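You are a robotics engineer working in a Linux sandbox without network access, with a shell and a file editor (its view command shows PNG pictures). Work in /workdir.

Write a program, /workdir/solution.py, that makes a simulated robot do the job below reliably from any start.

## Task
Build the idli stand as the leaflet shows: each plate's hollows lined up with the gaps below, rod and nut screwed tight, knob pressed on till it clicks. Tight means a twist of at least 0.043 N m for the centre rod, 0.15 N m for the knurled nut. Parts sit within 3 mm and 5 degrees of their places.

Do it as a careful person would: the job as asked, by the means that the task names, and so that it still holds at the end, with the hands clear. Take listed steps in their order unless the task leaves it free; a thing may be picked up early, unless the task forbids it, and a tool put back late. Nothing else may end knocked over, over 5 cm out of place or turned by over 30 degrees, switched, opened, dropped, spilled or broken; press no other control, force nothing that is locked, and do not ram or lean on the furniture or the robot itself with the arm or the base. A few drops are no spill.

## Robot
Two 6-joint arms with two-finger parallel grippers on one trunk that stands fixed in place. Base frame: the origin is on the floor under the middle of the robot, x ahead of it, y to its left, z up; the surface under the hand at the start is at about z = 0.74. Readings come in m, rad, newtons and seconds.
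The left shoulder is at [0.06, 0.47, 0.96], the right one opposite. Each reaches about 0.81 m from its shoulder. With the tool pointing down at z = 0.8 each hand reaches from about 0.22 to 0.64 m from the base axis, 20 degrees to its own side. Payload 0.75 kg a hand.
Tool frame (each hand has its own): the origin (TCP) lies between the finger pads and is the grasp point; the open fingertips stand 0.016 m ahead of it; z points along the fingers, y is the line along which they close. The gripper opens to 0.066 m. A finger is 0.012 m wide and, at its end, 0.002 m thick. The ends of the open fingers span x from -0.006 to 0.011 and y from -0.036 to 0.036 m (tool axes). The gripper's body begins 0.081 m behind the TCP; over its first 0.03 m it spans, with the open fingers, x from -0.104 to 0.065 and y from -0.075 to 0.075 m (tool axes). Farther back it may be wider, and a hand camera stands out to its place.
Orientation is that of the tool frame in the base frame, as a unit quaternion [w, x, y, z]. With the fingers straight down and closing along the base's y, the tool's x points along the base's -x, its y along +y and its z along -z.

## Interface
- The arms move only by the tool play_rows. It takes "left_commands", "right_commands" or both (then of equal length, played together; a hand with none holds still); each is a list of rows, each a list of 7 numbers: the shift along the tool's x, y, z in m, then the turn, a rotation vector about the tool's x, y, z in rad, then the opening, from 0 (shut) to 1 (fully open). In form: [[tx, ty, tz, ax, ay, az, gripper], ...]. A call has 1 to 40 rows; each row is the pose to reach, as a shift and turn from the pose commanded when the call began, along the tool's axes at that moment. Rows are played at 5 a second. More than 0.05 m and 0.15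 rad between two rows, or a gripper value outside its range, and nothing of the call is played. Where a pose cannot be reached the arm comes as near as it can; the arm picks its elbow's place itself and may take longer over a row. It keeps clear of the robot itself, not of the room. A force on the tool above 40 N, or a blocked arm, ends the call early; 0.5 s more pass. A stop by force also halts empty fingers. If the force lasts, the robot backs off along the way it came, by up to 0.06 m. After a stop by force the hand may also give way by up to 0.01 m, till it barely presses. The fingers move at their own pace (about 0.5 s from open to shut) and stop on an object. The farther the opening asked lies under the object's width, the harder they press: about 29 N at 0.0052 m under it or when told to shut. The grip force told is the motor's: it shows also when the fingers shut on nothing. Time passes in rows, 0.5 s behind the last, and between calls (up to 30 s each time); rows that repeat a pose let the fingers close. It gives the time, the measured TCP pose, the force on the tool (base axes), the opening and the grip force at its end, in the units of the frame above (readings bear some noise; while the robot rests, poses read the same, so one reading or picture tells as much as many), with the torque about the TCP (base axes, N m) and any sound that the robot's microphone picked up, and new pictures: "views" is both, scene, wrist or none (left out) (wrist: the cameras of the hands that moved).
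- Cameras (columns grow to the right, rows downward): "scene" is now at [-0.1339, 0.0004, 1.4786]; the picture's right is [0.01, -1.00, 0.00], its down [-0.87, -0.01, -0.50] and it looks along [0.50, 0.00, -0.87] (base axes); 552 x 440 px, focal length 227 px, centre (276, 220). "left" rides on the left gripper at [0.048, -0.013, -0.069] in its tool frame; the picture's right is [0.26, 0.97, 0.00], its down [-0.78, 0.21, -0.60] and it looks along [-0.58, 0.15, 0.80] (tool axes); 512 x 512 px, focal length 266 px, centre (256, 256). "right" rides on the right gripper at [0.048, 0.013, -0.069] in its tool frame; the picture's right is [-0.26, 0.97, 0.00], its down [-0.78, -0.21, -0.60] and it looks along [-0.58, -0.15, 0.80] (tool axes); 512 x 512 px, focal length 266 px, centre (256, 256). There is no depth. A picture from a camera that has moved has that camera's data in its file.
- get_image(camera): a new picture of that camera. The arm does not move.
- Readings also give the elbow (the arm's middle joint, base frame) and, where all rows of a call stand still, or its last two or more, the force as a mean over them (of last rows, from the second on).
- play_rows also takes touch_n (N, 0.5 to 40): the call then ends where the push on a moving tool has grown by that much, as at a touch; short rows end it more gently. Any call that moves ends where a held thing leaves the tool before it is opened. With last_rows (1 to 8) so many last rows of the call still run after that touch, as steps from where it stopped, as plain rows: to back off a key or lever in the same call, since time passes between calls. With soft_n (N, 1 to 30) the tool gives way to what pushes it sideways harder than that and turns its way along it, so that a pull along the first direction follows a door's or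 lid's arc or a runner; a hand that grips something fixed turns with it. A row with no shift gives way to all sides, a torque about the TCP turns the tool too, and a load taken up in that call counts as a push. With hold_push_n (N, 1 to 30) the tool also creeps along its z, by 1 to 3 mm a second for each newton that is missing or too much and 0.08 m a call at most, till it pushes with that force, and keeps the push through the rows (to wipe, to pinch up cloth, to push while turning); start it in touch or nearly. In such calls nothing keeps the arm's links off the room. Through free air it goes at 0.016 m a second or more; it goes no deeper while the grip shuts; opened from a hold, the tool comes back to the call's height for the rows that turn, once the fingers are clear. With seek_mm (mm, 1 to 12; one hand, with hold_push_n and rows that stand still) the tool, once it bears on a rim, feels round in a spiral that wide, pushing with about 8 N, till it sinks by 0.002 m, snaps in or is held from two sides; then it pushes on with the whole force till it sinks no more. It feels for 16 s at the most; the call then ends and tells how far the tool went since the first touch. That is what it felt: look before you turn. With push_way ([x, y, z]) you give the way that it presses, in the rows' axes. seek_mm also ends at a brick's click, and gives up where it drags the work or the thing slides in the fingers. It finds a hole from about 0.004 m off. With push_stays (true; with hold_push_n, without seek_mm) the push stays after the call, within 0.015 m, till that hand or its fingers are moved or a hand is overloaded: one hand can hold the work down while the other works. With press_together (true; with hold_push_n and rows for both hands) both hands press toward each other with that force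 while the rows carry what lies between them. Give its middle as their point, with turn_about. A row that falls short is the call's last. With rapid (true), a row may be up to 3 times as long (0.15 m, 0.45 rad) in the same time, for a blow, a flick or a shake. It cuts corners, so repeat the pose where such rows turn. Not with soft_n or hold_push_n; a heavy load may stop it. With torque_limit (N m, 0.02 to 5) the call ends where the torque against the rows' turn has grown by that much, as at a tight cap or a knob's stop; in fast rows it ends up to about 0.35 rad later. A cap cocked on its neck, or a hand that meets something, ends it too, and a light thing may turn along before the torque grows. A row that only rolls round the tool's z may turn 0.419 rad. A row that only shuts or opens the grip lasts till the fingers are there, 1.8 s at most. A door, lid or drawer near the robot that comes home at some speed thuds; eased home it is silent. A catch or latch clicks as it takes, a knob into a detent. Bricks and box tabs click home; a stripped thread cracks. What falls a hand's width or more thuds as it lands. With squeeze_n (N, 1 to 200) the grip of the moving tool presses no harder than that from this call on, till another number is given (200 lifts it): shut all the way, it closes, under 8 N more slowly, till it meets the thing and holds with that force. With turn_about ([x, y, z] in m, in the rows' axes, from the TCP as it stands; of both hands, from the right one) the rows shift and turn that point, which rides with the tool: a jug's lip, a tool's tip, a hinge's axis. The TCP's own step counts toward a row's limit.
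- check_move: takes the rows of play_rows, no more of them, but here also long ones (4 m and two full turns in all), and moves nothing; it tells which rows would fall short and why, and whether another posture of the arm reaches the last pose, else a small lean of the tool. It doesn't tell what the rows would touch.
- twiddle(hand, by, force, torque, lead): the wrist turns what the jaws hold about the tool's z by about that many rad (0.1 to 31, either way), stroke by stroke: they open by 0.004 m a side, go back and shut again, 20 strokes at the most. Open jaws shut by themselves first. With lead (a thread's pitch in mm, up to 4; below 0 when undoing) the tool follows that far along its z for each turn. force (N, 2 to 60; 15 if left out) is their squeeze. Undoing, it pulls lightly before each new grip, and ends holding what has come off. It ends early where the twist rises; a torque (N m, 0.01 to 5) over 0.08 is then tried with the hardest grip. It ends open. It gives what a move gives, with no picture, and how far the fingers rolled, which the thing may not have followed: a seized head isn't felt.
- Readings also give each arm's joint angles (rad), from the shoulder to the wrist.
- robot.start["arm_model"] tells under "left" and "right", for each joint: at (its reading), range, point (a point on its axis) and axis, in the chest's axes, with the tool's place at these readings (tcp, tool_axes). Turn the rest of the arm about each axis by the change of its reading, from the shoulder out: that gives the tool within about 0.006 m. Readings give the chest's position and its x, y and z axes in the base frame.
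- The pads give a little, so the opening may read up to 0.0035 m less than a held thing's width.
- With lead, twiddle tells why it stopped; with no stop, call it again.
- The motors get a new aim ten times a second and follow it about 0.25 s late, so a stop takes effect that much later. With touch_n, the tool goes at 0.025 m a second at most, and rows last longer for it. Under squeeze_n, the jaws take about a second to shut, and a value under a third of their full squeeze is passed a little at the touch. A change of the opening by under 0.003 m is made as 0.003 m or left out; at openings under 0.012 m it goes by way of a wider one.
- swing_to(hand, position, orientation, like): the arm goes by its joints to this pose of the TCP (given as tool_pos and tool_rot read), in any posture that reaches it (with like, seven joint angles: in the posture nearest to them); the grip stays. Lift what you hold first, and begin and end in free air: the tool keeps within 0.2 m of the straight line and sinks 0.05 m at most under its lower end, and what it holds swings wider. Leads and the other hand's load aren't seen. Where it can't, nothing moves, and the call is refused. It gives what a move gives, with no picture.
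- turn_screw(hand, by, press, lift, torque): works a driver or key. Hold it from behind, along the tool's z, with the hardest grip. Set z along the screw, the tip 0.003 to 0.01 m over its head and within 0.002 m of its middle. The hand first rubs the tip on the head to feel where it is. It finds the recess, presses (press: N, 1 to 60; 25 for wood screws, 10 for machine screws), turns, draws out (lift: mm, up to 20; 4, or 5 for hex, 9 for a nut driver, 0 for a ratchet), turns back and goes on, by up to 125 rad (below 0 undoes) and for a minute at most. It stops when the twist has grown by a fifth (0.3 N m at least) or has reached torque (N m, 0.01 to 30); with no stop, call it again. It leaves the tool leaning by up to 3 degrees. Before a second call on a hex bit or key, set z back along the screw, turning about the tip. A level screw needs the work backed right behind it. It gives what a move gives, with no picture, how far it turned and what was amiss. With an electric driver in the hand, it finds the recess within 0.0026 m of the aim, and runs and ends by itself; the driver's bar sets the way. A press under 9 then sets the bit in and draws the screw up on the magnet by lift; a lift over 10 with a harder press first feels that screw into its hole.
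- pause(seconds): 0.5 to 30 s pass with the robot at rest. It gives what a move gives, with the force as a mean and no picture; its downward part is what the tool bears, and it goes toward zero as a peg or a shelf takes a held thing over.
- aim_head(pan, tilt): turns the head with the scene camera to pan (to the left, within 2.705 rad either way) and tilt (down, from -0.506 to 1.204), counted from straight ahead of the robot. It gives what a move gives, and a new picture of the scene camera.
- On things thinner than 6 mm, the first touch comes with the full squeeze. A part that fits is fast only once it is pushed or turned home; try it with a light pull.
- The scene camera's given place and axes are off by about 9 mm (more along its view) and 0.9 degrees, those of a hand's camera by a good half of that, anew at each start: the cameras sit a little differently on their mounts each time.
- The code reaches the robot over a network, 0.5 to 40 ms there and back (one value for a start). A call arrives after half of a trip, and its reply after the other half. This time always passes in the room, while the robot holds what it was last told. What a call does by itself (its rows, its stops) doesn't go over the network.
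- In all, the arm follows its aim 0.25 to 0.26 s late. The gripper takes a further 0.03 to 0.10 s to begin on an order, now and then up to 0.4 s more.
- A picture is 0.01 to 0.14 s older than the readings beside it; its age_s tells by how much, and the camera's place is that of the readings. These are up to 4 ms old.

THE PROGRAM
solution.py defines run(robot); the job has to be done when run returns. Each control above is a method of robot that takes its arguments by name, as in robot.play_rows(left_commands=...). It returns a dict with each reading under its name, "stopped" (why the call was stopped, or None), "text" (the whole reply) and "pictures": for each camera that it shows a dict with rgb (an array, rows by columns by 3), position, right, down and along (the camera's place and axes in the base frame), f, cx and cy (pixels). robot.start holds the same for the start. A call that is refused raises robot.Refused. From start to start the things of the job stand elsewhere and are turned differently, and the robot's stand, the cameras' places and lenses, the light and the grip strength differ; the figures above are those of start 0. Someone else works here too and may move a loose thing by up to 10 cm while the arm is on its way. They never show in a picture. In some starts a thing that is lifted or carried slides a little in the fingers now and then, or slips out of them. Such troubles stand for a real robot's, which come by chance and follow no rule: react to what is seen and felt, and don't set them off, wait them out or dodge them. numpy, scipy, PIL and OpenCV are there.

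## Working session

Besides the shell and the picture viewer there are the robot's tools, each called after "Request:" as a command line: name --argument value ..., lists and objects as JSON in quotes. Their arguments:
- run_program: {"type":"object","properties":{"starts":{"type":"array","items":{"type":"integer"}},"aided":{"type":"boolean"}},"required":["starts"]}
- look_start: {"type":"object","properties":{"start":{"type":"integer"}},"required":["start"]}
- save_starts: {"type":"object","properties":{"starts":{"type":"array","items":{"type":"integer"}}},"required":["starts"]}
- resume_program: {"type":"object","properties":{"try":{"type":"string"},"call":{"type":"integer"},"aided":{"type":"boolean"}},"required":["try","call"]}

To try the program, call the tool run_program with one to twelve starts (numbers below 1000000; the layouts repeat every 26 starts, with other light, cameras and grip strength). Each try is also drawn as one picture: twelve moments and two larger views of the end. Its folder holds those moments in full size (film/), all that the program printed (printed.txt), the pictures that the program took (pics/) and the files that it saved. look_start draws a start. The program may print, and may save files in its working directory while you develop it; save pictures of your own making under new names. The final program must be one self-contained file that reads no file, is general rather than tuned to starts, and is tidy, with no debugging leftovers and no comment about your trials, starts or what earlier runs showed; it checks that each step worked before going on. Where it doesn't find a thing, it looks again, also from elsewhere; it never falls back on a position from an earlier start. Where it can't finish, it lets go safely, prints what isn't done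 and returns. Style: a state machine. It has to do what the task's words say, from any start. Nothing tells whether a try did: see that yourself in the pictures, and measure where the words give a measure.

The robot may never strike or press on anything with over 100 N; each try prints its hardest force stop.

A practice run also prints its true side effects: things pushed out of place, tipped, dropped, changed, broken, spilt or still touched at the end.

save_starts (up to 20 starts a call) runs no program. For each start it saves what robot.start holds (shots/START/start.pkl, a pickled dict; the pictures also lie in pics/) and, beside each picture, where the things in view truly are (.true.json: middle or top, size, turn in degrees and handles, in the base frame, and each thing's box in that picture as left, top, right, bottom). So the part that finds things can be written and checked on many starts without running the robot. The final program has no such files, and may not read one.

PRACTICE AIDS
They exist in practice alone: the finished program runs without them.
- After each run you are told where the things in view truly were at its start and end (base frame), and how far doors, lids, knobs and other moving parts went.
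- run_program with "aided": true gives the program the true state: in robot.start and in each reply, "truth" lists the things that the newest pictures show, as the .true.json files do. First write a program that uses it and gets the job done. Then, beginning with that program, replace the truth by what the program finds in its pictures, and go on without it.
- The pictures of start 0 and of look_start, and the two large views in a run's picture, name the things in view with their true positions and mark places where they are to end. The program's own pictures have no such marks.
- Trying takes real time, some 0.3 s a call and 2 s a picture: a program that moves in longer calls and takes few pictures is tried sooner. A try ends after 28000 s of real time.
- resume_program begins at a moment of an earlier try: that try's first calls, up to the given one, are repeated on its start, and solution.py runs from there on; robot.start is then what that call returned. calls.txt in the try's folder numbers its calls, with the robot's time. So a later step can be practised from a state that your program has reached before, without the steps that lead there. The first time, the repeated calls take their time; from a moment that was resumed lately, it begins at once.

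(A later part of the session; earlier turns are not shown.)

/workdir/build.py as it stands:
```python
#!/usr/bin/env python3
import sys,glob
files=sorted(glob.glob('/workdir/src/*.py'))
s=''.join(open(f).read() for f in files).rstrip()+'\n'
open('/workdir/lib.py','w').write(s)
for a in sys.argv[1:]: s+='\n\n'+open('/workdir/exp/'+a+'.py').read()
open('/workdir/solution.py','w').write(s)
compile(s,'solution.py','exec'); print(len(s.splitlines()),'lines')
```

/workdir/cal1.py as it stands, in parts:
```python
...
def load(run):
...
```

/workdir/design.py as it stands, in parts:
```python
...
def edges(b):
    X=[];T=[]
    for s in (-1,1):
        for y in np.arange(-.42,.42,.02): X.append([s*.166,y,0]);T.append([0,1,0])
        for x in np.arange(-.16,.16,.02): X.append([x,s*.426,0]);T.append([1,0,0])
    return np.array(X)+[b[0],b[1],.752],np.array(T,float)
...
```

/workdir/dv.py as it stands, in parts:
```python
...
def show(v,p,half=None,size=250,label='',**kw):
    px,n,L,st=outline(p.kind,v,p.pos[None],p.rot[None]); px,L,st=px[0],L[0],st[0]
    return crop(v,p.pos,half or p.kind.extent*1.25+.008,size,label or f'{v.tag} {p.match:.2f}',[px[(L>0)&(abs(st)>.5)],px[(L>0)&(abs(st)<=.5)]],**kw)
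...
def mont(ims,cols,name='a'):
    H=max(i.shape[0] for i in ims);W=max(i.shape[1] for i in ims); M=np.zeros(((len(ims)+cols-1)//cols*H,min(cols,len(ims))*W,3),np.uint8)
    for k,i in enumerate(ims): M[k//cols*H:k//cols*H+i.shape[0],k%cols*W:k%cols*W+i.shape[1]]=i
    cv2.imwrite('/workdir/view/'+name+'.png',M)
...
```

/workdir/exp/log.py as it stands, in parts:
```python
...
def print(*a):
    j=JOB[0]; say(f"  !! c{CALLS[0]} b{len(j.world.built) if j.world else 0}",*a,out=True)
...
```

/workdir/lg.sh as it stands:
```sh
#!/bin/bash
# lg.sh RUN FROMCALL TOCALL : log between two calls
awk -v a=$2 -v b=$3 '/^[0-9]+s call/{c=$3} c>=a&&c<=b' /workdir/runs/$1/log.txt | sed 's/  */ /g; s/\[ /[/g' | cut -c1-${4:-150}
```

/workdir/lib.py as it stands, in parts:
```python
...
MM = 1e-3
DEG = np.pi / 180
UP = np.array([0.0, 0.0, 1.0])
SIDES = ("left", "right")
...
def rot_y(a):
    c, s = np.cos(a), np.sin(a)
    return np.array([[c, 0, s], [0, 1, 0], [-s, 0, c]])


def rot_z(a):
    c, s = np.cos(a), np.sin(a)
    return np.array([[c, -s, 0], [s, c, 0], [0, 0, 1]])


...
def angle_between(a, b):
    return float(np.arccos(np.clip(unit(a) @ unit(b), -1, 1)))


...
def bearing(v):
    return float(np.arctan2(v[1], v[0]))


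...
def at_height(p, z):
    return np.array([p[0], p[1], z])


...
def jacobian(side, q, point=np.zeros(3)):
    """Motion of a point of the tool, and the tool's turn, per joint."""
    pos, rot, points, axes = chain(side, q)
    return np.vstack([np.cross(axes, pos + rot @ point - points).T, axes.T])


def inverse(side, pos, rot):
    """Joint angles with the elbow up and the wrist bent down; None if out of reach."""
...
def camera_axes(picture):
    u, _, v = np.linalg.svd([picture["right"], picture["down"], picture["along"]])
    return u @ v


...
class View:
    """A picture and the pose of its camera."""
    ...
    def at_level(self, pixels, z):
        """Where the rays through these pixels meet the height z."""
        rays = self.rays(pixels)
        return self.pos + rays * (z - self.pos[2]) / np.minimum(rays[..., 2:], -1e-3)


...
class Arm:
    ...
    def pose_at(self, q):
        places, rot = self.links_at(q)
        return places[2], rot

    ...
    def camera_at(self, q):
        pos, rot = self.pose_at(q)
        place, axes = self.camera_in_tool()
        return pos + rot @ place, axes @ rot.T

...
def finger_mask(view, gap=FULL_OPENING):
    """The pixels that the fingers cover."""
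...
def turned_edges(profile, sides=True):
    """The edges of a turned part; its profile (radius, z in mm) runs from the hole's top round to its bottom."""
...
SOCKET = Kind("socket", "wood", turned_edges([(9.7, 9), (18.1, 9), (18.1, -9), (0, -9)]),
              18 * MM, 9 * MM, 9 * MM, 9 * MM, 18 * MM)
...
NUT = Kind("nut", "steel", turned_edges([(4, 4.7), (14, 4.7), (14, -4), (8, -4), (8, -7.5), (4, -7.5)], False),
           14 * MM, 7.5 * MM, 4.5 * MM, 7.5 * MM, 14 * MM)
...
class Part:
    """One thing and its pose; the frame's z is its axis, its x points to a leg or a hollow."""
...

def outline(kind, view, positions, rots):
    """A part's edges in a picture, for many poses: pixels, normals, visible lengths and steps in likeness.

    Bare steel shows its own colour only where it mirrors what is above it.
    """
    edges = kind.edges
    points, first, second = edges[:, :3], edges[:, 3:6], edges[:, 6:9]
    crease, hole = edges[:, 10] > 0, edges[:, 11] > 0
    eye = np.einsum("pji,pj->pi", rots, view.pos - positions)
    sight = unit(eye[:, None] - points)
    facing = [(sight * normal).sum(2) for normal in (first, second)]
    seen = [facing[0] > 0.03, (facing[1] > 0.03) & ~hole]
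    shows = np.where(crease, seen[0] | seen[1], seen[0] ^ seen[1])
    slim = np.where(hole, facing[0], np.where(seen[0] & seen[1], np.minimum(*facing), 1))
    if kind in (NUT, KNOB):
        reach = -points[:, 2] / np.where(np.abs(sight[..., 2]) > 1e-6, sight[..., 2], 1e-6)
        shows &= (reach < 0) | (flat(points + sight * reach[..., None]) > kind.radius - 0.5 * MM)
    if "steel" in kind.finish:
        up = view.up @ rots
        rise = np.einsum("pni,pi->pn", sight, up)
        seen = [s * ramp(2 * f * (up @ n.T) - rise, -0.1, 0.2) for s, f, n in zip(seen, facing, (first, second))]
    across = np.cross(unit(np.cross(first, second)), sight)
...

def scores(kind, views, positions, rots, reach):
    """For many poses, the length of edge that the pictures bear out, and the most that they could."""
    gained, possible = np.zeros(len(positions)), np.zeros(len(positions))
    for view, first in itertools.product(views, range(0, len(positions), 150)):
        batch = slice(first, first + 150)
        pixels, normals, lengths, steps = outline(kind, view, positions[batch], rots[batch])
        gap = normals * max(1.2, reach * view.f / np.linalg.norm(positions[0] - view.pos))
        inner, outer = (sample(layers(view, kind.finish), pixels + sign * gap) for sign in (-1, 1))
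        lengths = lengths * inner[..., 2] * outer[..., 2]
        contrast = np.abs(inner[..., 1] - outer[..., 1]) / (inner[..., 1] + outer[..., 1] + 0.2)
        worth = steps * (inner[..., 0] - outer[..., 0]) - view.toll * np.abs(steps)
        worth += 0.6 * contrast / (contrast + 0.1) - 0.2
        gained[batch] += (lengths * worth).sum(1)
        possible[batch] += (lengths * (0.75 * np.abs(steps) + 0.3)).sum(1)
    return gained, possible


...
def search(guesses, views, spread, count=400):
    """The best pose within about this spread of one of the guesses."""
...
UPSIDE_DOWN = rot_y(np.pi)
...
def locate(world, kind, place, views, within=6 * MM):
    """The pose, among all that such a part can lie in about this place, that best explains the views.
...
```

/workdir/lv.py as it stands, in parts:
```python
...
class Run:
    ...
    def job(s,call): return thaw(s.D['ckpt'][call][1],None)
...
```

```bash
cd /workdir && cat runs/063_start131/pics/972_right.json; echo; ./lg.sh 064_start131 690 830 130 | grep -v "pic\|found [^n]\|settle\|lower" | head -50; cat >> lv.py <<'E'
import json
def raw(run,n,job,gap=.066):
    """a picture of a clean run, with the calibration of a harness job of the same start"""
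    f=glob.glob('/workdir/runs/%s/pics/%03d_*.png'%(run,n))[0]; side='left' if 'left' in f else 'right'; d=json.load(open(f[:-3]+'json')); a=job.arms[SIDES.index(side)]
    rot=camera_axes(d).T@a.mount[1]; q=inverse(side,np.array(d['position'])-rot@a.mount[0],rot)
    v=View(dict(rgb=cv2.imread(f)[...,::-1].copy(),f=d['f'],cx=256,cy=256),*a.camera_at(q))
    v.arm,v.q,v.gap,v.tag=a,q,gap,str(n); v.hidden=finger_mask(v,gap); v.tool=a.pose_at(q); return v
E
```

```text
{"position": [0.4433, -0.2291, 0.9208], "right": [0.4366, 0.8996, -0.0132], "down": [0.8126, -0.3879, 0.435], "along": [0.3861, -0.2006, -0.9004], "f": 265.9, "cx": 256.0, "cy": 256.0, "age_s": 0.08}
1394s call 707 INSPECT built 13
 stand plate [435.3 94.4 909.2] y19 m0.62 ERR [-1.7 0.4] dy1 tt0 z[0.891, 0.915] mis0.0
1398s call 710 CHOOSE built 13
 plan right nut [628.1 -112.1 751. ] y-6 t54@2 m0.69 pitch 1.43 cost 4.7 
1398s call 710 PICK built 13
 saw nut [628.1 -112.1 752.2] y-3 t48@1 m0.51 ERR [2.1 1.9] tt46 z[0.733, 0.77]
 saw nut [627.2 -112.7 753.5] y-3 t48@1 m0.56 ERR [1.2 1.3] tt46 z[0.733, 0.77]
 grip 0 z766.1 F[-6.8 -4. 3.8] Tz-0.02 gap26.9 fg33.0
 tug z785.2 push -1
 >> stopped in row 1 (right hand): the held thing left the tool; the commanded pose is now the measured one
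 !! c723 b13 PICK: the right arm was stopped: stopped in row 1 (right hand): the held thing left the tool; the commanded pose is n
1422s call 723 RECOVER built 13
 grip 16 z786.6 F[9.1 6.2 -0.4] Tz-0.04 gap16.0 fg0.1
1426s call 726 SURVEY built 13
 found nut [629.2 -112.1 750.3] y-2 t31@4 m0.54
1534s call 768 CHOOSE built 13
 plan right nut [629.2 -112.1 750.3] y-2 t31@4 m0.54 pitch 1.17 cost 5.5 
1534s call 768 PICK built 13
 stand plate [435.4 94.3 909.1] y19 m0.67 ERR [-1.6 0.3] dy1 tt0 z[0.891, 0.915] mis0.0
 saw nut [627.1 -112.3 753. ] y-0 t33@1 m0.57 ERR [-0.9 1.7] tt31 z[0.734, 0.765]
 saw nut [629.5 -111.9 750.2] y-1 t31@3 m0.65 ERR [1.5 2.1] tt31 z[0.734, 0.765]
 grip 0 z765.2 F[0.8 0.7 -0.8] Tz-0.06 gap26.1 fg32.6
 tug z780.4 push -3
1568s call 787 THREAD built 13
 hold [9.3 -0. 11.8] by [0. 0. 0.] [0. 0. 0.] m0.00 ERR [-0.3 0.2] tt1 z[0.979, 0.992]
 grip 42 z960.7 F[1. 3. 0.6] Tz-0.05 gap42.1 fg0.1
1592s call 805 INSPECT built 14
 stand plate [435.9 94.4 909.5] y19 m0.63 ERR [-1.1 0.4] dy1 tt0 z[0.891, 0.915] mis0.0
1598s call 808 CHOOSE built 14
 plan right nut [629.5 -111.9 750.2] y-1 t31@3 m0.65 pitch 1.17 cost 2.5 
1598s call 808 SCREW built 14
 stand plate [434.5 94.8 909.1] y19 m0.52 ERR [-2.5 0.8] dy1 tt0 z[0.891, 0.915] mis0.0
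 grip 0 z959.5 F[12.4 -13.1 2.9] Tz0.01 gap26.9 fg33.0
 grip 0 z959.5 F[11.3 -12.3 2.1] Tz0.02 gap26.9 fg33.8
 roll 5.40 -> 2.58 [434.5 94.4 958. ] F[2.8 -4. 13.4] Tz0.06 gap26.9 fg32.7
 grip 38 z958.4 F[-0. -0.6 -1.3] Tz0.03 gap37.8 fg0.0
 grip 0 z957.8 F[2.6 -3.4 -1.8] Tz-0.02 gap26.5 fg32.9
 roll 5.40 -> 2.58 [434.7 94.6 956.6] F[3.4 -3.6 13.2] Tz0.04 gap26.5 fg32.9
 grip 38 z956.7 F[-1.6 1.2 -1.4] Tz0.03 gap37.8 fg0.1
 grip 0 z957.3 F[10.3 -10.5 1. ] Tz0.08 gap26.1 fg32.2
 roll 5.40 -> 2.58 [434.4 94.6 955.9] F[-4.6 4.5 6.3] Tz-0.01 gap26.1 fg33.4
 grip 38 z954.3 F[5.5 -5.9 0.3] Tz0.02 gap38.2 fg0.1
 grip 0 z956.8 F[2.3 -2.3 0.5] Tz-0.02 gap26.5 fg32.7
 roll 5.40 -> 2.58 [435.9 94.2 955.2] F[0.1 1. 8.5] Tz0.04 gap26.1 fg33.0
 grip 38 z955.6 F[-6.8 7.1 -3.5] Tz0.02 gap38.2 fg0.1
 grip 0 z955.1 F[-3.6 3.8 1.2] Tz-0.02 gap26.9 fg33.4
 roll 5.40 -> 2.59 [434.8 94.5 953.4] F[1. 0.8 10.6] Tz0.02 gap26.9 fg32.9
 grip 38 z953.9 F[0.3 -0.5 -0. ] Tz0.04 gap37.8 fg0.0
 grip 0 z954.1 F[4.1 -3.5 -0.4] Tz-0.02 gap26.5 fg33.2
 roll 5.40 -> 2.59 [434.7 94.4 952.6] F[-0.8 0.7 10.5] Tz0.01 gap26.5 fg33.2
```

```bash
cd /workdir && cat > /tmp/t.py <<'E'
from lv import *
R=Run('064_start131'); j=R.job(768); w=j.world
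ims=[]
def d(s): return '%s t%.0f@%.0f s%.0f m%.2f'%((s.pos/MM).round(1),angle_between(s.axis,UP)/DEG,bearing(s.axis)/DEG,s.score,s.match)
for ns,c in (((935,937),(.628,-.112)),((939,),(.628,-.112)),((939,941),(.628,-.112)),((946,),(.628,-.112)),((946,948),(.628,-.112)),((946,948,951),(.628,-.112)),((946,948,953),(.628,-.112)),((972,),None),((972,974),None),((1023,),None),((1023,1025),None)):
    V=[raw('063_start131',n,j) for n in ns]
    if c is None: c=V[0].at_level(np.array({972:[150,78],1023:[154,72]}[ns[0]])*512/300,.766)
    out=[locate(w,NUT,at_height(c,.76),V) for _ in range(3)]
    print(ns,*[d(s) for s in out],sep=' | '); ims.append(show(V[-1],out[0],size=250,half=.025))
mont(ims,6)
E
OMP_NUM_THREADS=1 python3 - < /tmp/t.py
```

```text
(935, 937) | [ 628.5 -126.6  752.4] t63@-15 s63 m0.66 | [ 627.4 -124.6  752.8] t67@-11 s51 m0.53 | [ 628.6 -126.6  752.4] t63@-15 s65 m0.66
(939,) | [ 628.4 -130.5  748.8] t108@157 s26 m0.54 | [ 628.  -126.5  752. ] t65@-15 s35 m0.67 | [ 628.4 -126.6  751.4] t65@-15 s35 m0.66
(939, 941) | [ 632. -127.  749.] t117@169 s42 m0.43 | [ 630.5 -122.7  749.1] t112@177 s26 m0.35 | [ 631.4 -128.   749.3] t118@164 s42 m0.45
(946,) | [ 620.3 -125.2  757.5] t98@175 s28 m0.54 | [ 626.4 -127.1  753.8] t64@-15 s29 m0.78 | [ 625.9 -126.2  754.9] t65@-14 s18 m0.54
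(946, 948) | [ 627.4 -125.3  752.3] t66@-13 s56 m0.66 | [ 627.7 -125.9  752.5] t64@-14 s59 m0.69 | [ 627.7 -125.8  752.4] t64@-14 s53 m0.67
(946, 948, 951) | [ 627.6 -126.   752.4] t64@-14 s85 m0.66 | [ 627.6 -126.   752.5] t65@-15 s88 m0.67 | [ 627.6 -126.   752.5] t65@-14 s86 m0.67
(946, 948, 953) | [ 627.7 -126.1  752.6] t63@-15 s96 m0.65 | [ 627.7 -126.2  752.7] t64@-15 s99 m0.65 | [ 627.7 -126.1  752.7] t64@-15 s99 m0.65
(972,) | [ 446.9 -230.7  758.8] t72@158 s14 m0.39 | [ 446.5 -231.8  760.7] t73@158 s17 m0.41 | [ 446.6 -231.4  762. ] t74@160 s16 m0.42
(972, 974) | [ 448.7 -231.4  765.2] t85@157 s29 m0.36 | [ 449.5 -231.9  764.6] t88@-23 s44 m0.49 | [ 448.7 -231.1  765.4] t84@159 s35 m0.41
(1023,) | [ 441.5 -231.5  760.4] t73@155 s13 m0.38 | [ 443.4 -226.6  761.2] t74@159 s16 m0.42 | [ 443.3 -229.5  766.6] t98@-21 s19 m0.52
(1023, 1025) | [ 442.5 -228.9  763.4] t74@161 s26 m0.37 | [ 445.9 -228.7  763.9] t89@-30 s14 m0.29 | [ 442.9 -228.3  763.4] t75@160 s27 m0.39
```

View /workdir/view/a.png

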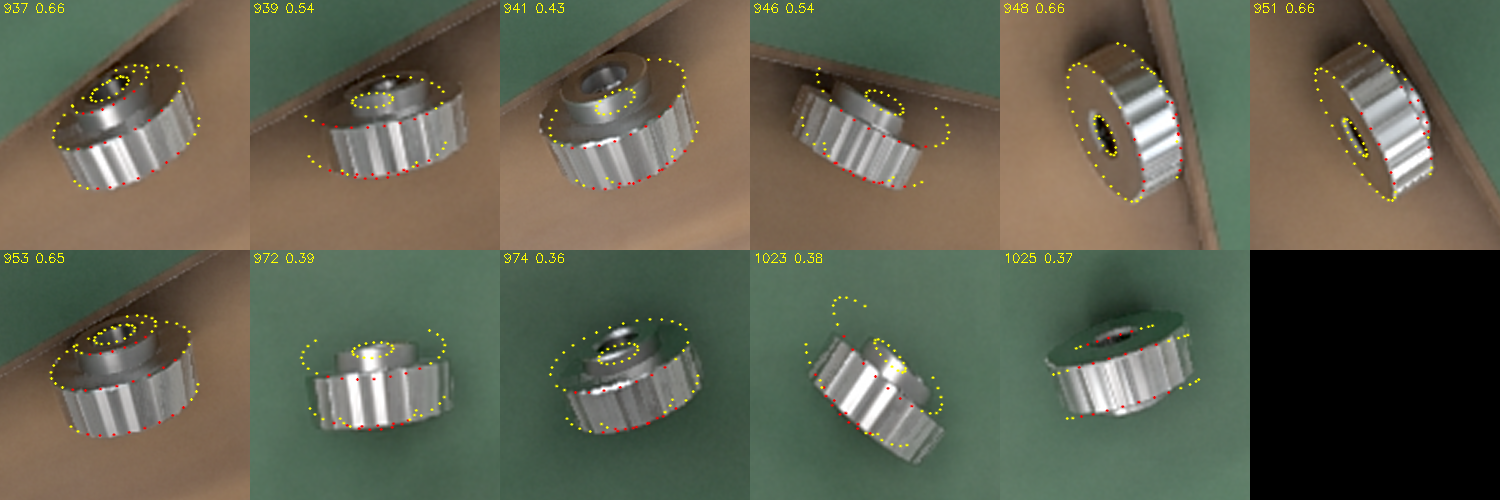

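```bash
cd /workdir && sed -n '900,1030p' runs/063_start131/calls.txt | awk '{printf "%s:%s%s ",$1,$2,($4=="swing_to"?"S":"")}'; echo; cat > /tmp/t.py <<'E'
from lv import *
R=Run('064_start131'); j=R.job(768); w=j.world
for n in (962,983,1010,1042):
    v=raw('063_start131',n,j,.027); print(n,v.q,v.tool[0]/MM,v.tool[1][:,2],v.tool[1][:,0], np.linalg.svd(jacobian('right',v.q))[1])
E
OMP_NUM_THREADS=1 python3 - < /tmp/t.py; cat runs/063_start131/pics/983_right.json; grep -n "" runs/064_start131/calls.txt | sed -n '785,792p'; ls runs/064_start131/pics | grep png | sort -n | awk -F_ '$1>790 && $1<860' | tr '\n' ' '
```

```text
900:1940.1 901:1941.5 902:1942.8 903:1944.1 904:1947.0 905:1947.8 906:1950.0 907:1951.0 908:1951.9 909:1952.9 910:1953.8 911:1955.1 912:1956.7 913:1958.5S 914:1960.5 915:1961.2 916:1965.2 917:1965.9 918:1972.5 919:1973.8 920:1974.8 921:1976.1 922:1977.4 923:1978.8 924:1988.0 925:1990.7 926:1991.5 927:1993.8 928:1994.9 929:1996.0 930:1997.0 931:1997.9 932:1998.9 933:1999.8 934:2000.8 935:2001.7 936:2002.8 937:2003.8 938:2004.7 939:2005.6 940:2006.6 941:2007.5 942:2009.7 943:2010.5S 944:2011.8 945:2012.6S 946:2014.3 947:2016.5 948:2017.2S 949:2018.6 950:2027.4 951:2030.2 952:2030.9 953:2033.3 954:2034.3 955:2035.2 956:2036.1 957:2037.1 958:2038.0 959:2039.3 960:2040.9 961:2045.4 962:2046.1 963:2047.7S 964:2051.1 965:2051.9 966:2060.2 967:2060.9 968:2064.8 969:2066.2 970:2067.1 971:2068.0 972:2069.0 973:2069.9 974:2070.8 975:2071.8 976:2072.7 977:2073.7 978:2075.0 979:2076.3 980:2077.7 981:2078.5S 982:2087.4 983:2089.1 984:2089.9 985:2094.8 986:2095.8 987:2096.7 988:2097.6 989:2098.6 990:2099.5 991:2102.0 992:2103.1 993:2104.2 994:2105.1 995:2106.1 996:2107.2 997:2108.2 998:2109.1 999:2110.0 1000:2112.0 1001:2113.5 1002:2114.3S 1003:2117.3 1004:2118.0 1005:2125.0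 1006:2125.8S 1007:2131.1 1008:2131.8 1009:2140.5 1010:2141.8 1011:2142.8 1012:2143.7 1013:2144.6 1014:2145.6 1015:2146.5 1016:2147.4 1017:2148.8 1018:2149.7 1019:2150.7 1020:2151.6 1021:2152.7 1022:2153.7 1023:2155.0 1024:2156.5 1025:2157.3S 1026:2162.5 1027:2163.3 1028:2167.1 1029:2167.8 1030:2172.3 
962 [ 0.61  0.48  1.74 -0.24  0.81  1.13] [ 451.5  -231.17  820.9 ] [ 0.23 -0.08 -0.97] [-0.91  0.33 -0.24] [1.83 1.61 0.77 0.3  0.25 0.16]
983 [ 1.23  0.87  1.01 -1.52  1.07 -1.34] [428.94  88.63 985.37] [ 0.97  0.17 -0.15] [0.15 0.03 0.99] [1.8  1.54 1.11 0.37 0.31 0.09]
1010 [ 0.6   0.48  1.73 -0.2   0.83  1.09] [ 452.66 -231.84  822.29] [ 0.2  -0.07 -0.98] [-0.92  0.34 -0.22] [1.83 1.6  0.78 0.3  0.26 0.16]
1042 [ 1.25  0.85  0.93 -1.31  1.12  1.63] [417.22  85.99 992.45] [ 0.95  0.12 -0.28] [-0.28 -0.03 -0.96] [1.8  1.54 1.09 0.37 0.33 0.08]
{"position": [0.3844, 0.0573, 1.0399], "right": [0.0808, -0.9692, -0.2326], "down": [-0.7516, 0.094, -0.653], "along": [0.6547, 0.2276, -0.7208], "f": 265.9, "cx": 256.0, "cy": 256.0, "age_s": 0.099}785:785 1565.5 s play_rows
786:786 1567.0 s play_rows
787:787 1568.3 s play_rows
788:788 1569.1 s swing_to
789:789 1574.3 s play_rows
790:790 1575.0 s play_rows
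791:791 1576.9 s play_rows
792:792 1578.0 s play_rows
793_right.png 795_right.png 797_right.png 801_left.png 803_left.png 805_left.png 808_left.png 810_left.png 812_left.png 814_left.png 817_left.png 821_right.png 823_right.png 825_right.png 827_right.png 829_right.png 846_right.png 
```

```bash
cd /workdir && for r in 064_start131:780:792 063_start131:880:950; do IFS=: read R a b <<< $r; awk -v a=$a -v b=$b '{if($4=="swing_to")s++; if($1>=a&&$1<=b) printf "%s(%d):%s%s ",$1,$1+s,$2,($4=="swing_to"?"S":"")}' runs/$R/calls.txt; echo; echo; done
```

```text
780(819):1560.4 781(820):1561.3 782(821):1562.3 783(822):1563.2 784(823):1564.1 785(824):1565.5 786(825):1567.0 787(826):1568.3 788(828):1569.1S 789(829):1574.3 790(830):1575.0 791(831):1576.9 792(832):1578.0 

880(930):1880.2 881(931):1880.9 882(932):1888.2 883(933):1889.0 884(934):1892.6 885(935):1893.3 886(936):1902.8 887(937):1903.5 888(938):1907.7 889(939):1908.4 890(940):1914.5 891(941):1915.3 892(943):1920.3S 893(944):1921.9 894(945):1922.6 895(946):1929.9 896(947):1930.7 897(948):1936.9 898(949):1937.8 899(950):1939.2 900(951):1940.1 901(952):1941.5 902(953):1942.8 903(954):1944.1 904(955):1947.0 905(956):1947.8 906(957):1950.0 907(958):1951.0 908(959):1951.9 909(960):1952.9 910(961):1953.8 911(962):1955.1 912(963):1956.7 913(965):1958.5S 914(966):1960.5 915(967):1961.2 916(968):1965.2 917(969):1965.9 918(970):1972.5 919(971):1973.8 920(972):1974.8 921(973):1976.1 922(974):1977.4 923(975):1978.8 924(976):1988.0 925(977):1990.7 926(978):1991.5 927(979):1993.8 928(980):1994.9 929(981):1996.0 930(982):1997.0 931(983):1997.9 932(984):1998.9 933(985):1999.8 934(986):2000.8 935(987):2001.7 936(988):2002.8 937(989):2003.8 938(990):2004.7 939(991):2005.6 940(992):2006.6 941(993):2007.5 942(994):2009.7 943(996):2010.5S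 944(997):2011.8 945(999):2012.6S 946(1000):2014.3 947(1001):2016.5 948(1003):2017.2S 949(1004):2018.6 950(1005):2027.4 
```

```bash
cd /workdir && cat > solution.py <<'E'
import numpy as np
def show(r,t=''):
    print(t,r.get('stopped'),r['right_tool_pos'],r['right_wrist_force'],r['right_ft_torque'],r['right_finger_gap'],r['right_joint angles'])
def run(robot):
    r=robot.start; show(r,'start'); print(r['text'][:200])
    r=robot.play_rows(right_commands=[[0,0,0,0,0,0,0]]*2,views='both'); show(r)
    print([(t['name'][-5:],t['centre'],t['tilt']) for t in r['truth']])
E
```

```text
(no output)
```

Request:
resume_program --try "063_start131" --call 944 --aided true

```text
start 131: the program ran to its end; ended at 2013 s after 1 calls; force stops 1, the hardest at 40 N; side effects: idli nut is still touched; picture: runs/065_start131/film.png
truly, at the start (base frame, m): three-legged stand foot middle [0.514, 0.028, 0.766], turned 179.0 degrees; idli plate middle [0.529, 0.4, 0.764], turned -80.0 degrees; spacer sleeve middle [0.316, 0.208, 0.759], turned -3.0 degrees; idli plate middle [0.357, 0.394, 0.764], turned -15.0 degrees; spacer sleeve middle [0.301, 0.123, 0.759], turned -98.0 degrees; idli plate middle [0.52, 0.225, 0.764], turned -50.0 degrees; spacer sleeve middle [0.4, -0.172, 0.759], turned 3.0 degrees; idli plate middle [0.568, -0.307, 0.764], turned -109.0 degrees; spacer sleeve middle [0.322, 0.074, 0.759], turned 135.0 degrees; idli plate middle [0.326, -0.38, 0.761], turned -146.0 degrees; spacer sleeve middle [0.338, 0.013, 0.759], turned -91.0 degrees; wide washer middle [0.447, -0.086, 0.763], turned -90.0 degrees; centre rod middle [0.345, 0.174, 0.845], turned -90.0 degrees; knurled nut middle [0.625, -0.114, 0.752], turned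 -57.0 degrees; black lifting knob middle [0.374, -0.08, 0.765], turned -37.0 degrees; green work board middle [0.446, 0.049, 0.755], turned -90.0 degrees
truly, at the end (base frame, m): three-legged stand foot middle [0.445, 0.104, 0.766], turned 169.0 degrees; idli plate middle [0.443, 0.091, 0.847], turned -71.0 degrees; spacer sleeve middle [0.443, 0.091, 0.867], turned 15.0 degrees; idli plate middle [0.443, 0.091, 0.875], turned 109.0 degrees; spacer sleeve middle [0.443, 0.091, 0.895], turned 50.0 degrees; idli plate middle [0.443, 0.091, 0.791], turned 168.0 degrees; spacer sleeve middle [0.443, 0.091, 0.923], turned -65.0 degrees; idli plate middle [0.443, 0.091, 0.819], turned -10.0 degrees; spacer sleeve middle [0.443, 0.091, 0.839], turned -61.0 degrees; idli plate middle [0.443, 0.091, 0.903], turned 50.0 degrees; spacer sleeve middle [0.443, 0.092, 0.811], turned 164.0 degrees; wide washer middle [0.443, 0.091, 0.931], turned 172.0 degrees; centre rod middle [0.442, 0.091, 0.865], turned -92.0 degrees; knurled nut middle [0.443, 0.091, 0.942], turned -7.0 degrees; black lifting knob middle [0.379, -0.143, 0.765], turned -49.0 degrees; green work board middle [0.446, 0.049, 0.755], turned -90.0 degrees
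start stopped in row 3 (right hand): the force on the tool passed its limit at 40 N (the readings are from after the stop); the commanded pose is now the measured one [0.4397, 0.0768, 0.9357] [-1.6, -4.0, 0.5] [0.03, 0.04, -0.04] 0.0261 [1.223, 0.927, 0.0, 0.977, -1.414, 1.054, -1.417]
clock: 2011.8
left_tool_pos: [0.2801, 0.5035, 1.0995]
left_tool_rot: [0.07, 0.73, 0.672, 0.101]
left_wrist_force: [0.4, 0.4, 0.4]
left_ft_torque: [-0.01, 0.02, -0.01]
left_finger_gap: 0.0655
left_fing
 None [0.4397, 0.0768, 0.9358] [-0.7, -5.6, 1.8] [0.04, 0.09, 0.04] 0.0261 [1.225, 0.927, 0.0, 0.977, -1.414, 1.054, -1.417]
[(' foot', [0.445, 0.104, 0.766], 0), ('plate', [0.443, 0.091, 0.847], 0), ('leeve', [0.443, 0.091, 0.867], 0), ('plate', [0.443, 0.091, 0.875], 0), ('leeve', [0.443, 0.091, 0.895], 0), ('plate', [0.443, 0.091, 0.791], 0), ('leeve', [0.443, 0.091, 0.923], 0), ('plate', [0.443, 0.091, 0.819], 0), ('leeve', [0.443, 0.091, 0.839], 0), ('plate', [0.443, 0.091, 0.903], 0), ('leeve', [0.443, 0.092, 0.811], 0), ('asher', [0.443, 0.091, 0.931], 0), ('e rod', [0.442, 0.091, 0.865], 0), ('d nut', [0.443, 0.091, 0.942], 170), (' knob', [0.379, -0.143, 0.765], 0), ('board', [0.446, 0.049, 0.755], 0)]
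```

```bash
cd /workdir && ls runs/065_start131/pics runs/065_start131/film && python3 - <<'E'
import cv2,glob,numpy as np
F=sorted(glob.glob('/workdir/runs/065_start131/pics/*.png'))
s=cv2.imread([f for f in F if 'scene' in f][-1])[60:200,200:380]; s=cv2.resize(s,(658,512),interpolation=cv2.INTER_CUBIC)
r=cv2.imread([f for f in F if 'right' in f][-1])
cv2.imwrite('/workdir/view/a.png',(255*(np.hstack([s,r])/255.)**.6).astype(np.uint8))
E
```

```text
runs/065_start131/film:
00_0s.png
01_40s.png
02_96s.png
03_218s.png
04_337s.png
05_521s.png
06_725s.png
07_1118s.png
08_1314s.png
09_1536s.png
10_1903s.png
11_2013s.png

runs/065_start131/pics:
1005_right.json
1005_right.png
1005_scene.json
1005_scene.png
```

View /workdir/view/a.png

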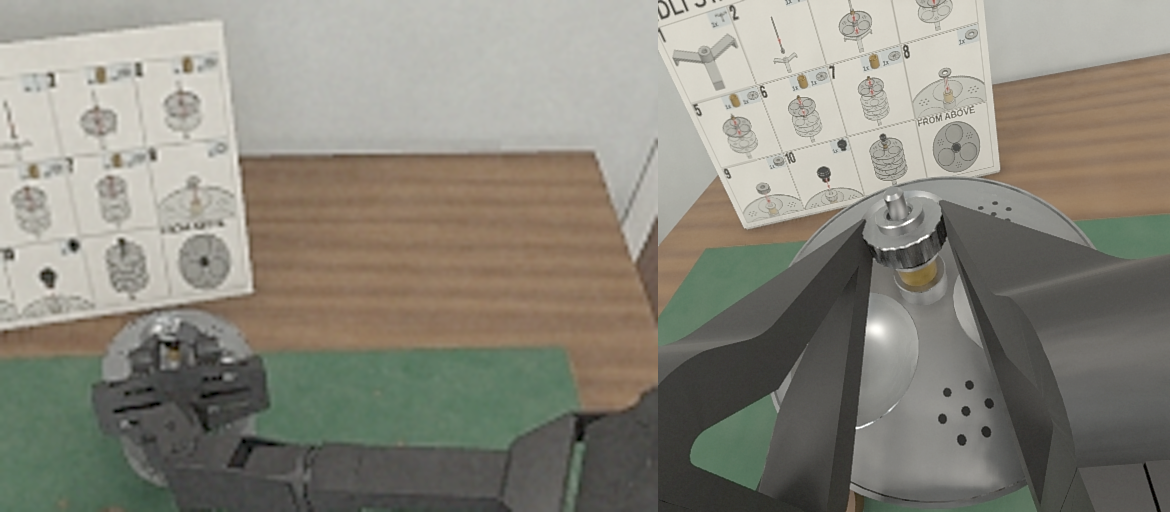

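```bash
cd /workdir && ./build.py log && cat > lean.py <<'E'
# regression of locate on leaning nuts
from lv import *
CASES=[('046_start1',(16,17),52,2),('046_start1',(101,),48,2),('046_start1',(101,102),48,2),('058_start53',(16,17),52,2),('062_start79',(82,),46,2),('062_start79',(82,83),46,2),
('056_start63',(16,17),46,-2),('056_start63',(88,),44,-2),('056_start74',(18,19),29,180),('056_start74',(101,),29,180),('056_start74',(101,102),29,180),('062_start87',(16,17),90,180),('062_start87',(87,),90,180),('062_start87',(87,88),90,180),('045_start9',(93,94),90,180),
('062_start79',(90,),90,30),('062_start79',(90,91),90,30),('062_start79',(95,),90,30),('062_start79',(95,96),90,30)]
CASES+=[('063_start131',ns,64,-15,(.6277,-.126,.752)) for ns in ((935,937),(939,),(939,941),(946,),(946,953))]+[('063_start131',ns,90,-22,(.4495,-.232,.766)) for ns in ((972,),(972,974))]+[('063_start131',ns,90,-22,(.4445,-.229,.766)) for ns in ((1023,),(1023,1025))]
RR={}
def getrun(run): return RR.get(run) or RR.setdefault(run,Run(run))
def case(run,ns,tilt,b,c=None):
    if c is None:
        R=getrun(run); V=[R[n] for n in ns]; w=R[30].job.world
        c=np.array([t for t in R.E[ns[0]]['truth'] if 'nut' in t['name']][0]['centre'])
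        if b==180: c[0]-=.003
    else:
        j=getrun('064_start131').job(768); w=j.world; V=[raw(run,n,j) for n in ns]
    return w,V,np.array(c),rot_z(b*DEG)@rot_y(tilt*DEG)
def test(loc,N=8,off=.006,cases=None):
    rng=np.random.default_rng(1); tot=0; t0=time.time(); cases=cases or CASES
    for C in cases:
        w,V,c,rot=case(*C); out=[]
        for k in range(N):
            s=loc(w,NUT,c+np.r_[rng.uniform(-off,off,2),0],V); out.append((angle_between(s.axis,rot[:,2])/DEG,s.score))
        out=np.array(out); tot+=(out[:,0]>12).sum(); print(*C[:2],' '.join('%.0f/%.0f'%tuple(o) for o in out),flush=True)
    print('bad',tot,'of',N*len(cases),'%.1fs each'%((time.time()-t0)/N/len(cases)))
E
cat > /tmp/t.py <<'E'
from lean import *
import lv,re
# scores of the true and the flipped mode, with variants of outline()
src=open('lib.py').read(); f=src[src.index('def outline'):src.index('def scores')]
VAR={'now':f,
 'noslim':f.replace('np.where(seen[0] & seen[1], np.minimum(*facing), 1))','np.where(seen[0] & seen[1], 1, np.where(crease, np.maximum(*facing), 1)))')}
E0=NUT.edges.copy(); E1=turned_edges([(4, 4.7), (14, 4.7), (14, -4), (8, -4), (8, -7.5), (4, -7.5)], True)
for C in CASES:
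    w,V,c,rot=case(*C); locate(w,SOCKET,c,V); line=''
    for name,sides in (('now',0),('noslim',0),('now',1),('noslim',1)):
        exec(VAR[name],lv.__dict__); object.__setattr__(NUT,'edges',E1 if sides else E0)
        t=search([Part(NUT,c,rot)],V,[.005,.005,.002,.08,.08,0],1000)
        fl=search([Part(NUT,t.pos,rot@UPSIDE_DOWN)],V,[.006,.006,.004,.45,.45,0],3000)
        line+=' | %3.0f %3.0f (%.2f)'%(t.score,fl.score,fl.score/t.score)
    print('%-14s%-13s'%C[:2],line,flush=True)
E
OMP_NUM_THREADS=1 python3 - < /tmp/t.py
```

```text
2365 lines
046_start1    (16, 17)       |  65  43 (0.67) |  79  44 (0.56) |  67  42 (0.62) |  81  47 (0.58)
046_start1    (101,)         |  39  24 (0.62) |  40  25 (0.64) |  42  25 (0.60) |  42  24 (0.58)
046_start1    (101, 102)     |  77  40 (0.51) |  76  42 (0.55) |  76  40 (0.53) |  78  43 (0.55)
058_start53   (16, 17)       |  60  43 (0.70) |  70  42 (0.60) |  63  42 (0.66) |  72  42 (0.59)
062_start79   (82,)          |  31  21 (0.66) |  32  21 (0.65) |  31  21 (0.66) |  32  21 (0.64)
062_start79   (82, 83)       |  68  33 (0.49) |  69  35 (0.51) |  65  35 (0.54) |  69  32 (0.46)
056_start63   (16, 17)       |  69  38 (0.55) |  72  47 (0.65) |  68  38 (0.56) |  71  50 (0.70)
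056_start63   (88,)          |  35  22 (0.64) |  36  28 (0.76) |  37  24 (0.65) |  35  28 (0.82)
056_start74   (18, 19)       | 153  78 (0.51) | 162  92 (0.57) | 159  68 (0.43) | 162  86 (0.53)
056_start74   (101,)         |  36   9 (0.26) |  55   9 (0.16) |  48   9 (0.19) |  56   8 (0.15)
056_start74   (101, 102)     | 127  41 (0.32) | 142  42 (0.29) | 120  50 (0.42) | 134  44 (0.33)
062_start87   (16, 17)       |  45  28 (0.62) |  53  30 (0.56) |  49  23 (0.47) |  56  25 (0.44)
062_start87   (87,)          |  26  19 (0.76) |  26  18 (0.69) |  24  15 (0.63) |  25  18 (0.71)
062_start87   (87, 88)       |  59  23 (0.40) |  59  37 (0.63) |  58  21 (0.36) |  58  34 (0.59)
045_start9    (93, 94)       |  74  44 (0.59) |  75  47 (0.62) |  75  39 (0.52) |  73  42 (0.59)
062_start79   (90,)          |  27  20 (0.75) |  27  20 (0.74) |  29  19 (0.65) |  29  18 (0.62)
062_start79   (90, 91)       |  49  33 (0.67) |  49  32 (0.65) |  44  26 (0.59) |  50  30 (0.60)
062_start79   (95,)          |  28  19 (0.69) |  30  19 (0.62) |  31  18 (0.60) |  29  20 (0.67)
062_start79   (95, 96)       |  51  32 (0.64) |  59  33 (0.56) |  55  30 (0.54) |  59  29 (0.50)
063_start131  (935, 937)     |  69  56 (0.82) |  76  60 (0.79) |  71  56 (0.79) |  78  61 (0.78)
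063_start131  (939,)         |  36  35 (0.98) |  40  36 (0.89) |  37  32 (0.87) |  42  30 (0.72)
063_start131  (939, 941)     |  50  45 (0.89) |  53  42 (0.79) |  50  43 (0.86) |  55  46 (0.84)
063_start131  (946,)         |  36  29 (0.81) |  37  30 (0.82) |  37  28 (0.77) |  39  27 (0.69)
063_start131  (946, 953)     |  75  48 (0.64) |  74  57 (0.76) |  75  58 (0.77) |  78  57 (0.74)
063_start131  (972,)         |  22  16 (0.75) |  25  17 (0.66) |  21  19 (0.89) |  25  16 (0.67)
063_start131  (972, 974)     |  52  35 (0.68) |  51  45 (0.88) |  53  44 (0.83) |  52  46 (0.89)
063_start131  (1023,)        |  28  18 (0.63) |  32  17 (0.54) |  29  18 (0.62) |  31  17 (0.56)
063_start131  (1023, 1025)   |  46  36 (0.78) |  55  38 (0.69) |  45  36 (0.79) |  57  40 (0.71)
```

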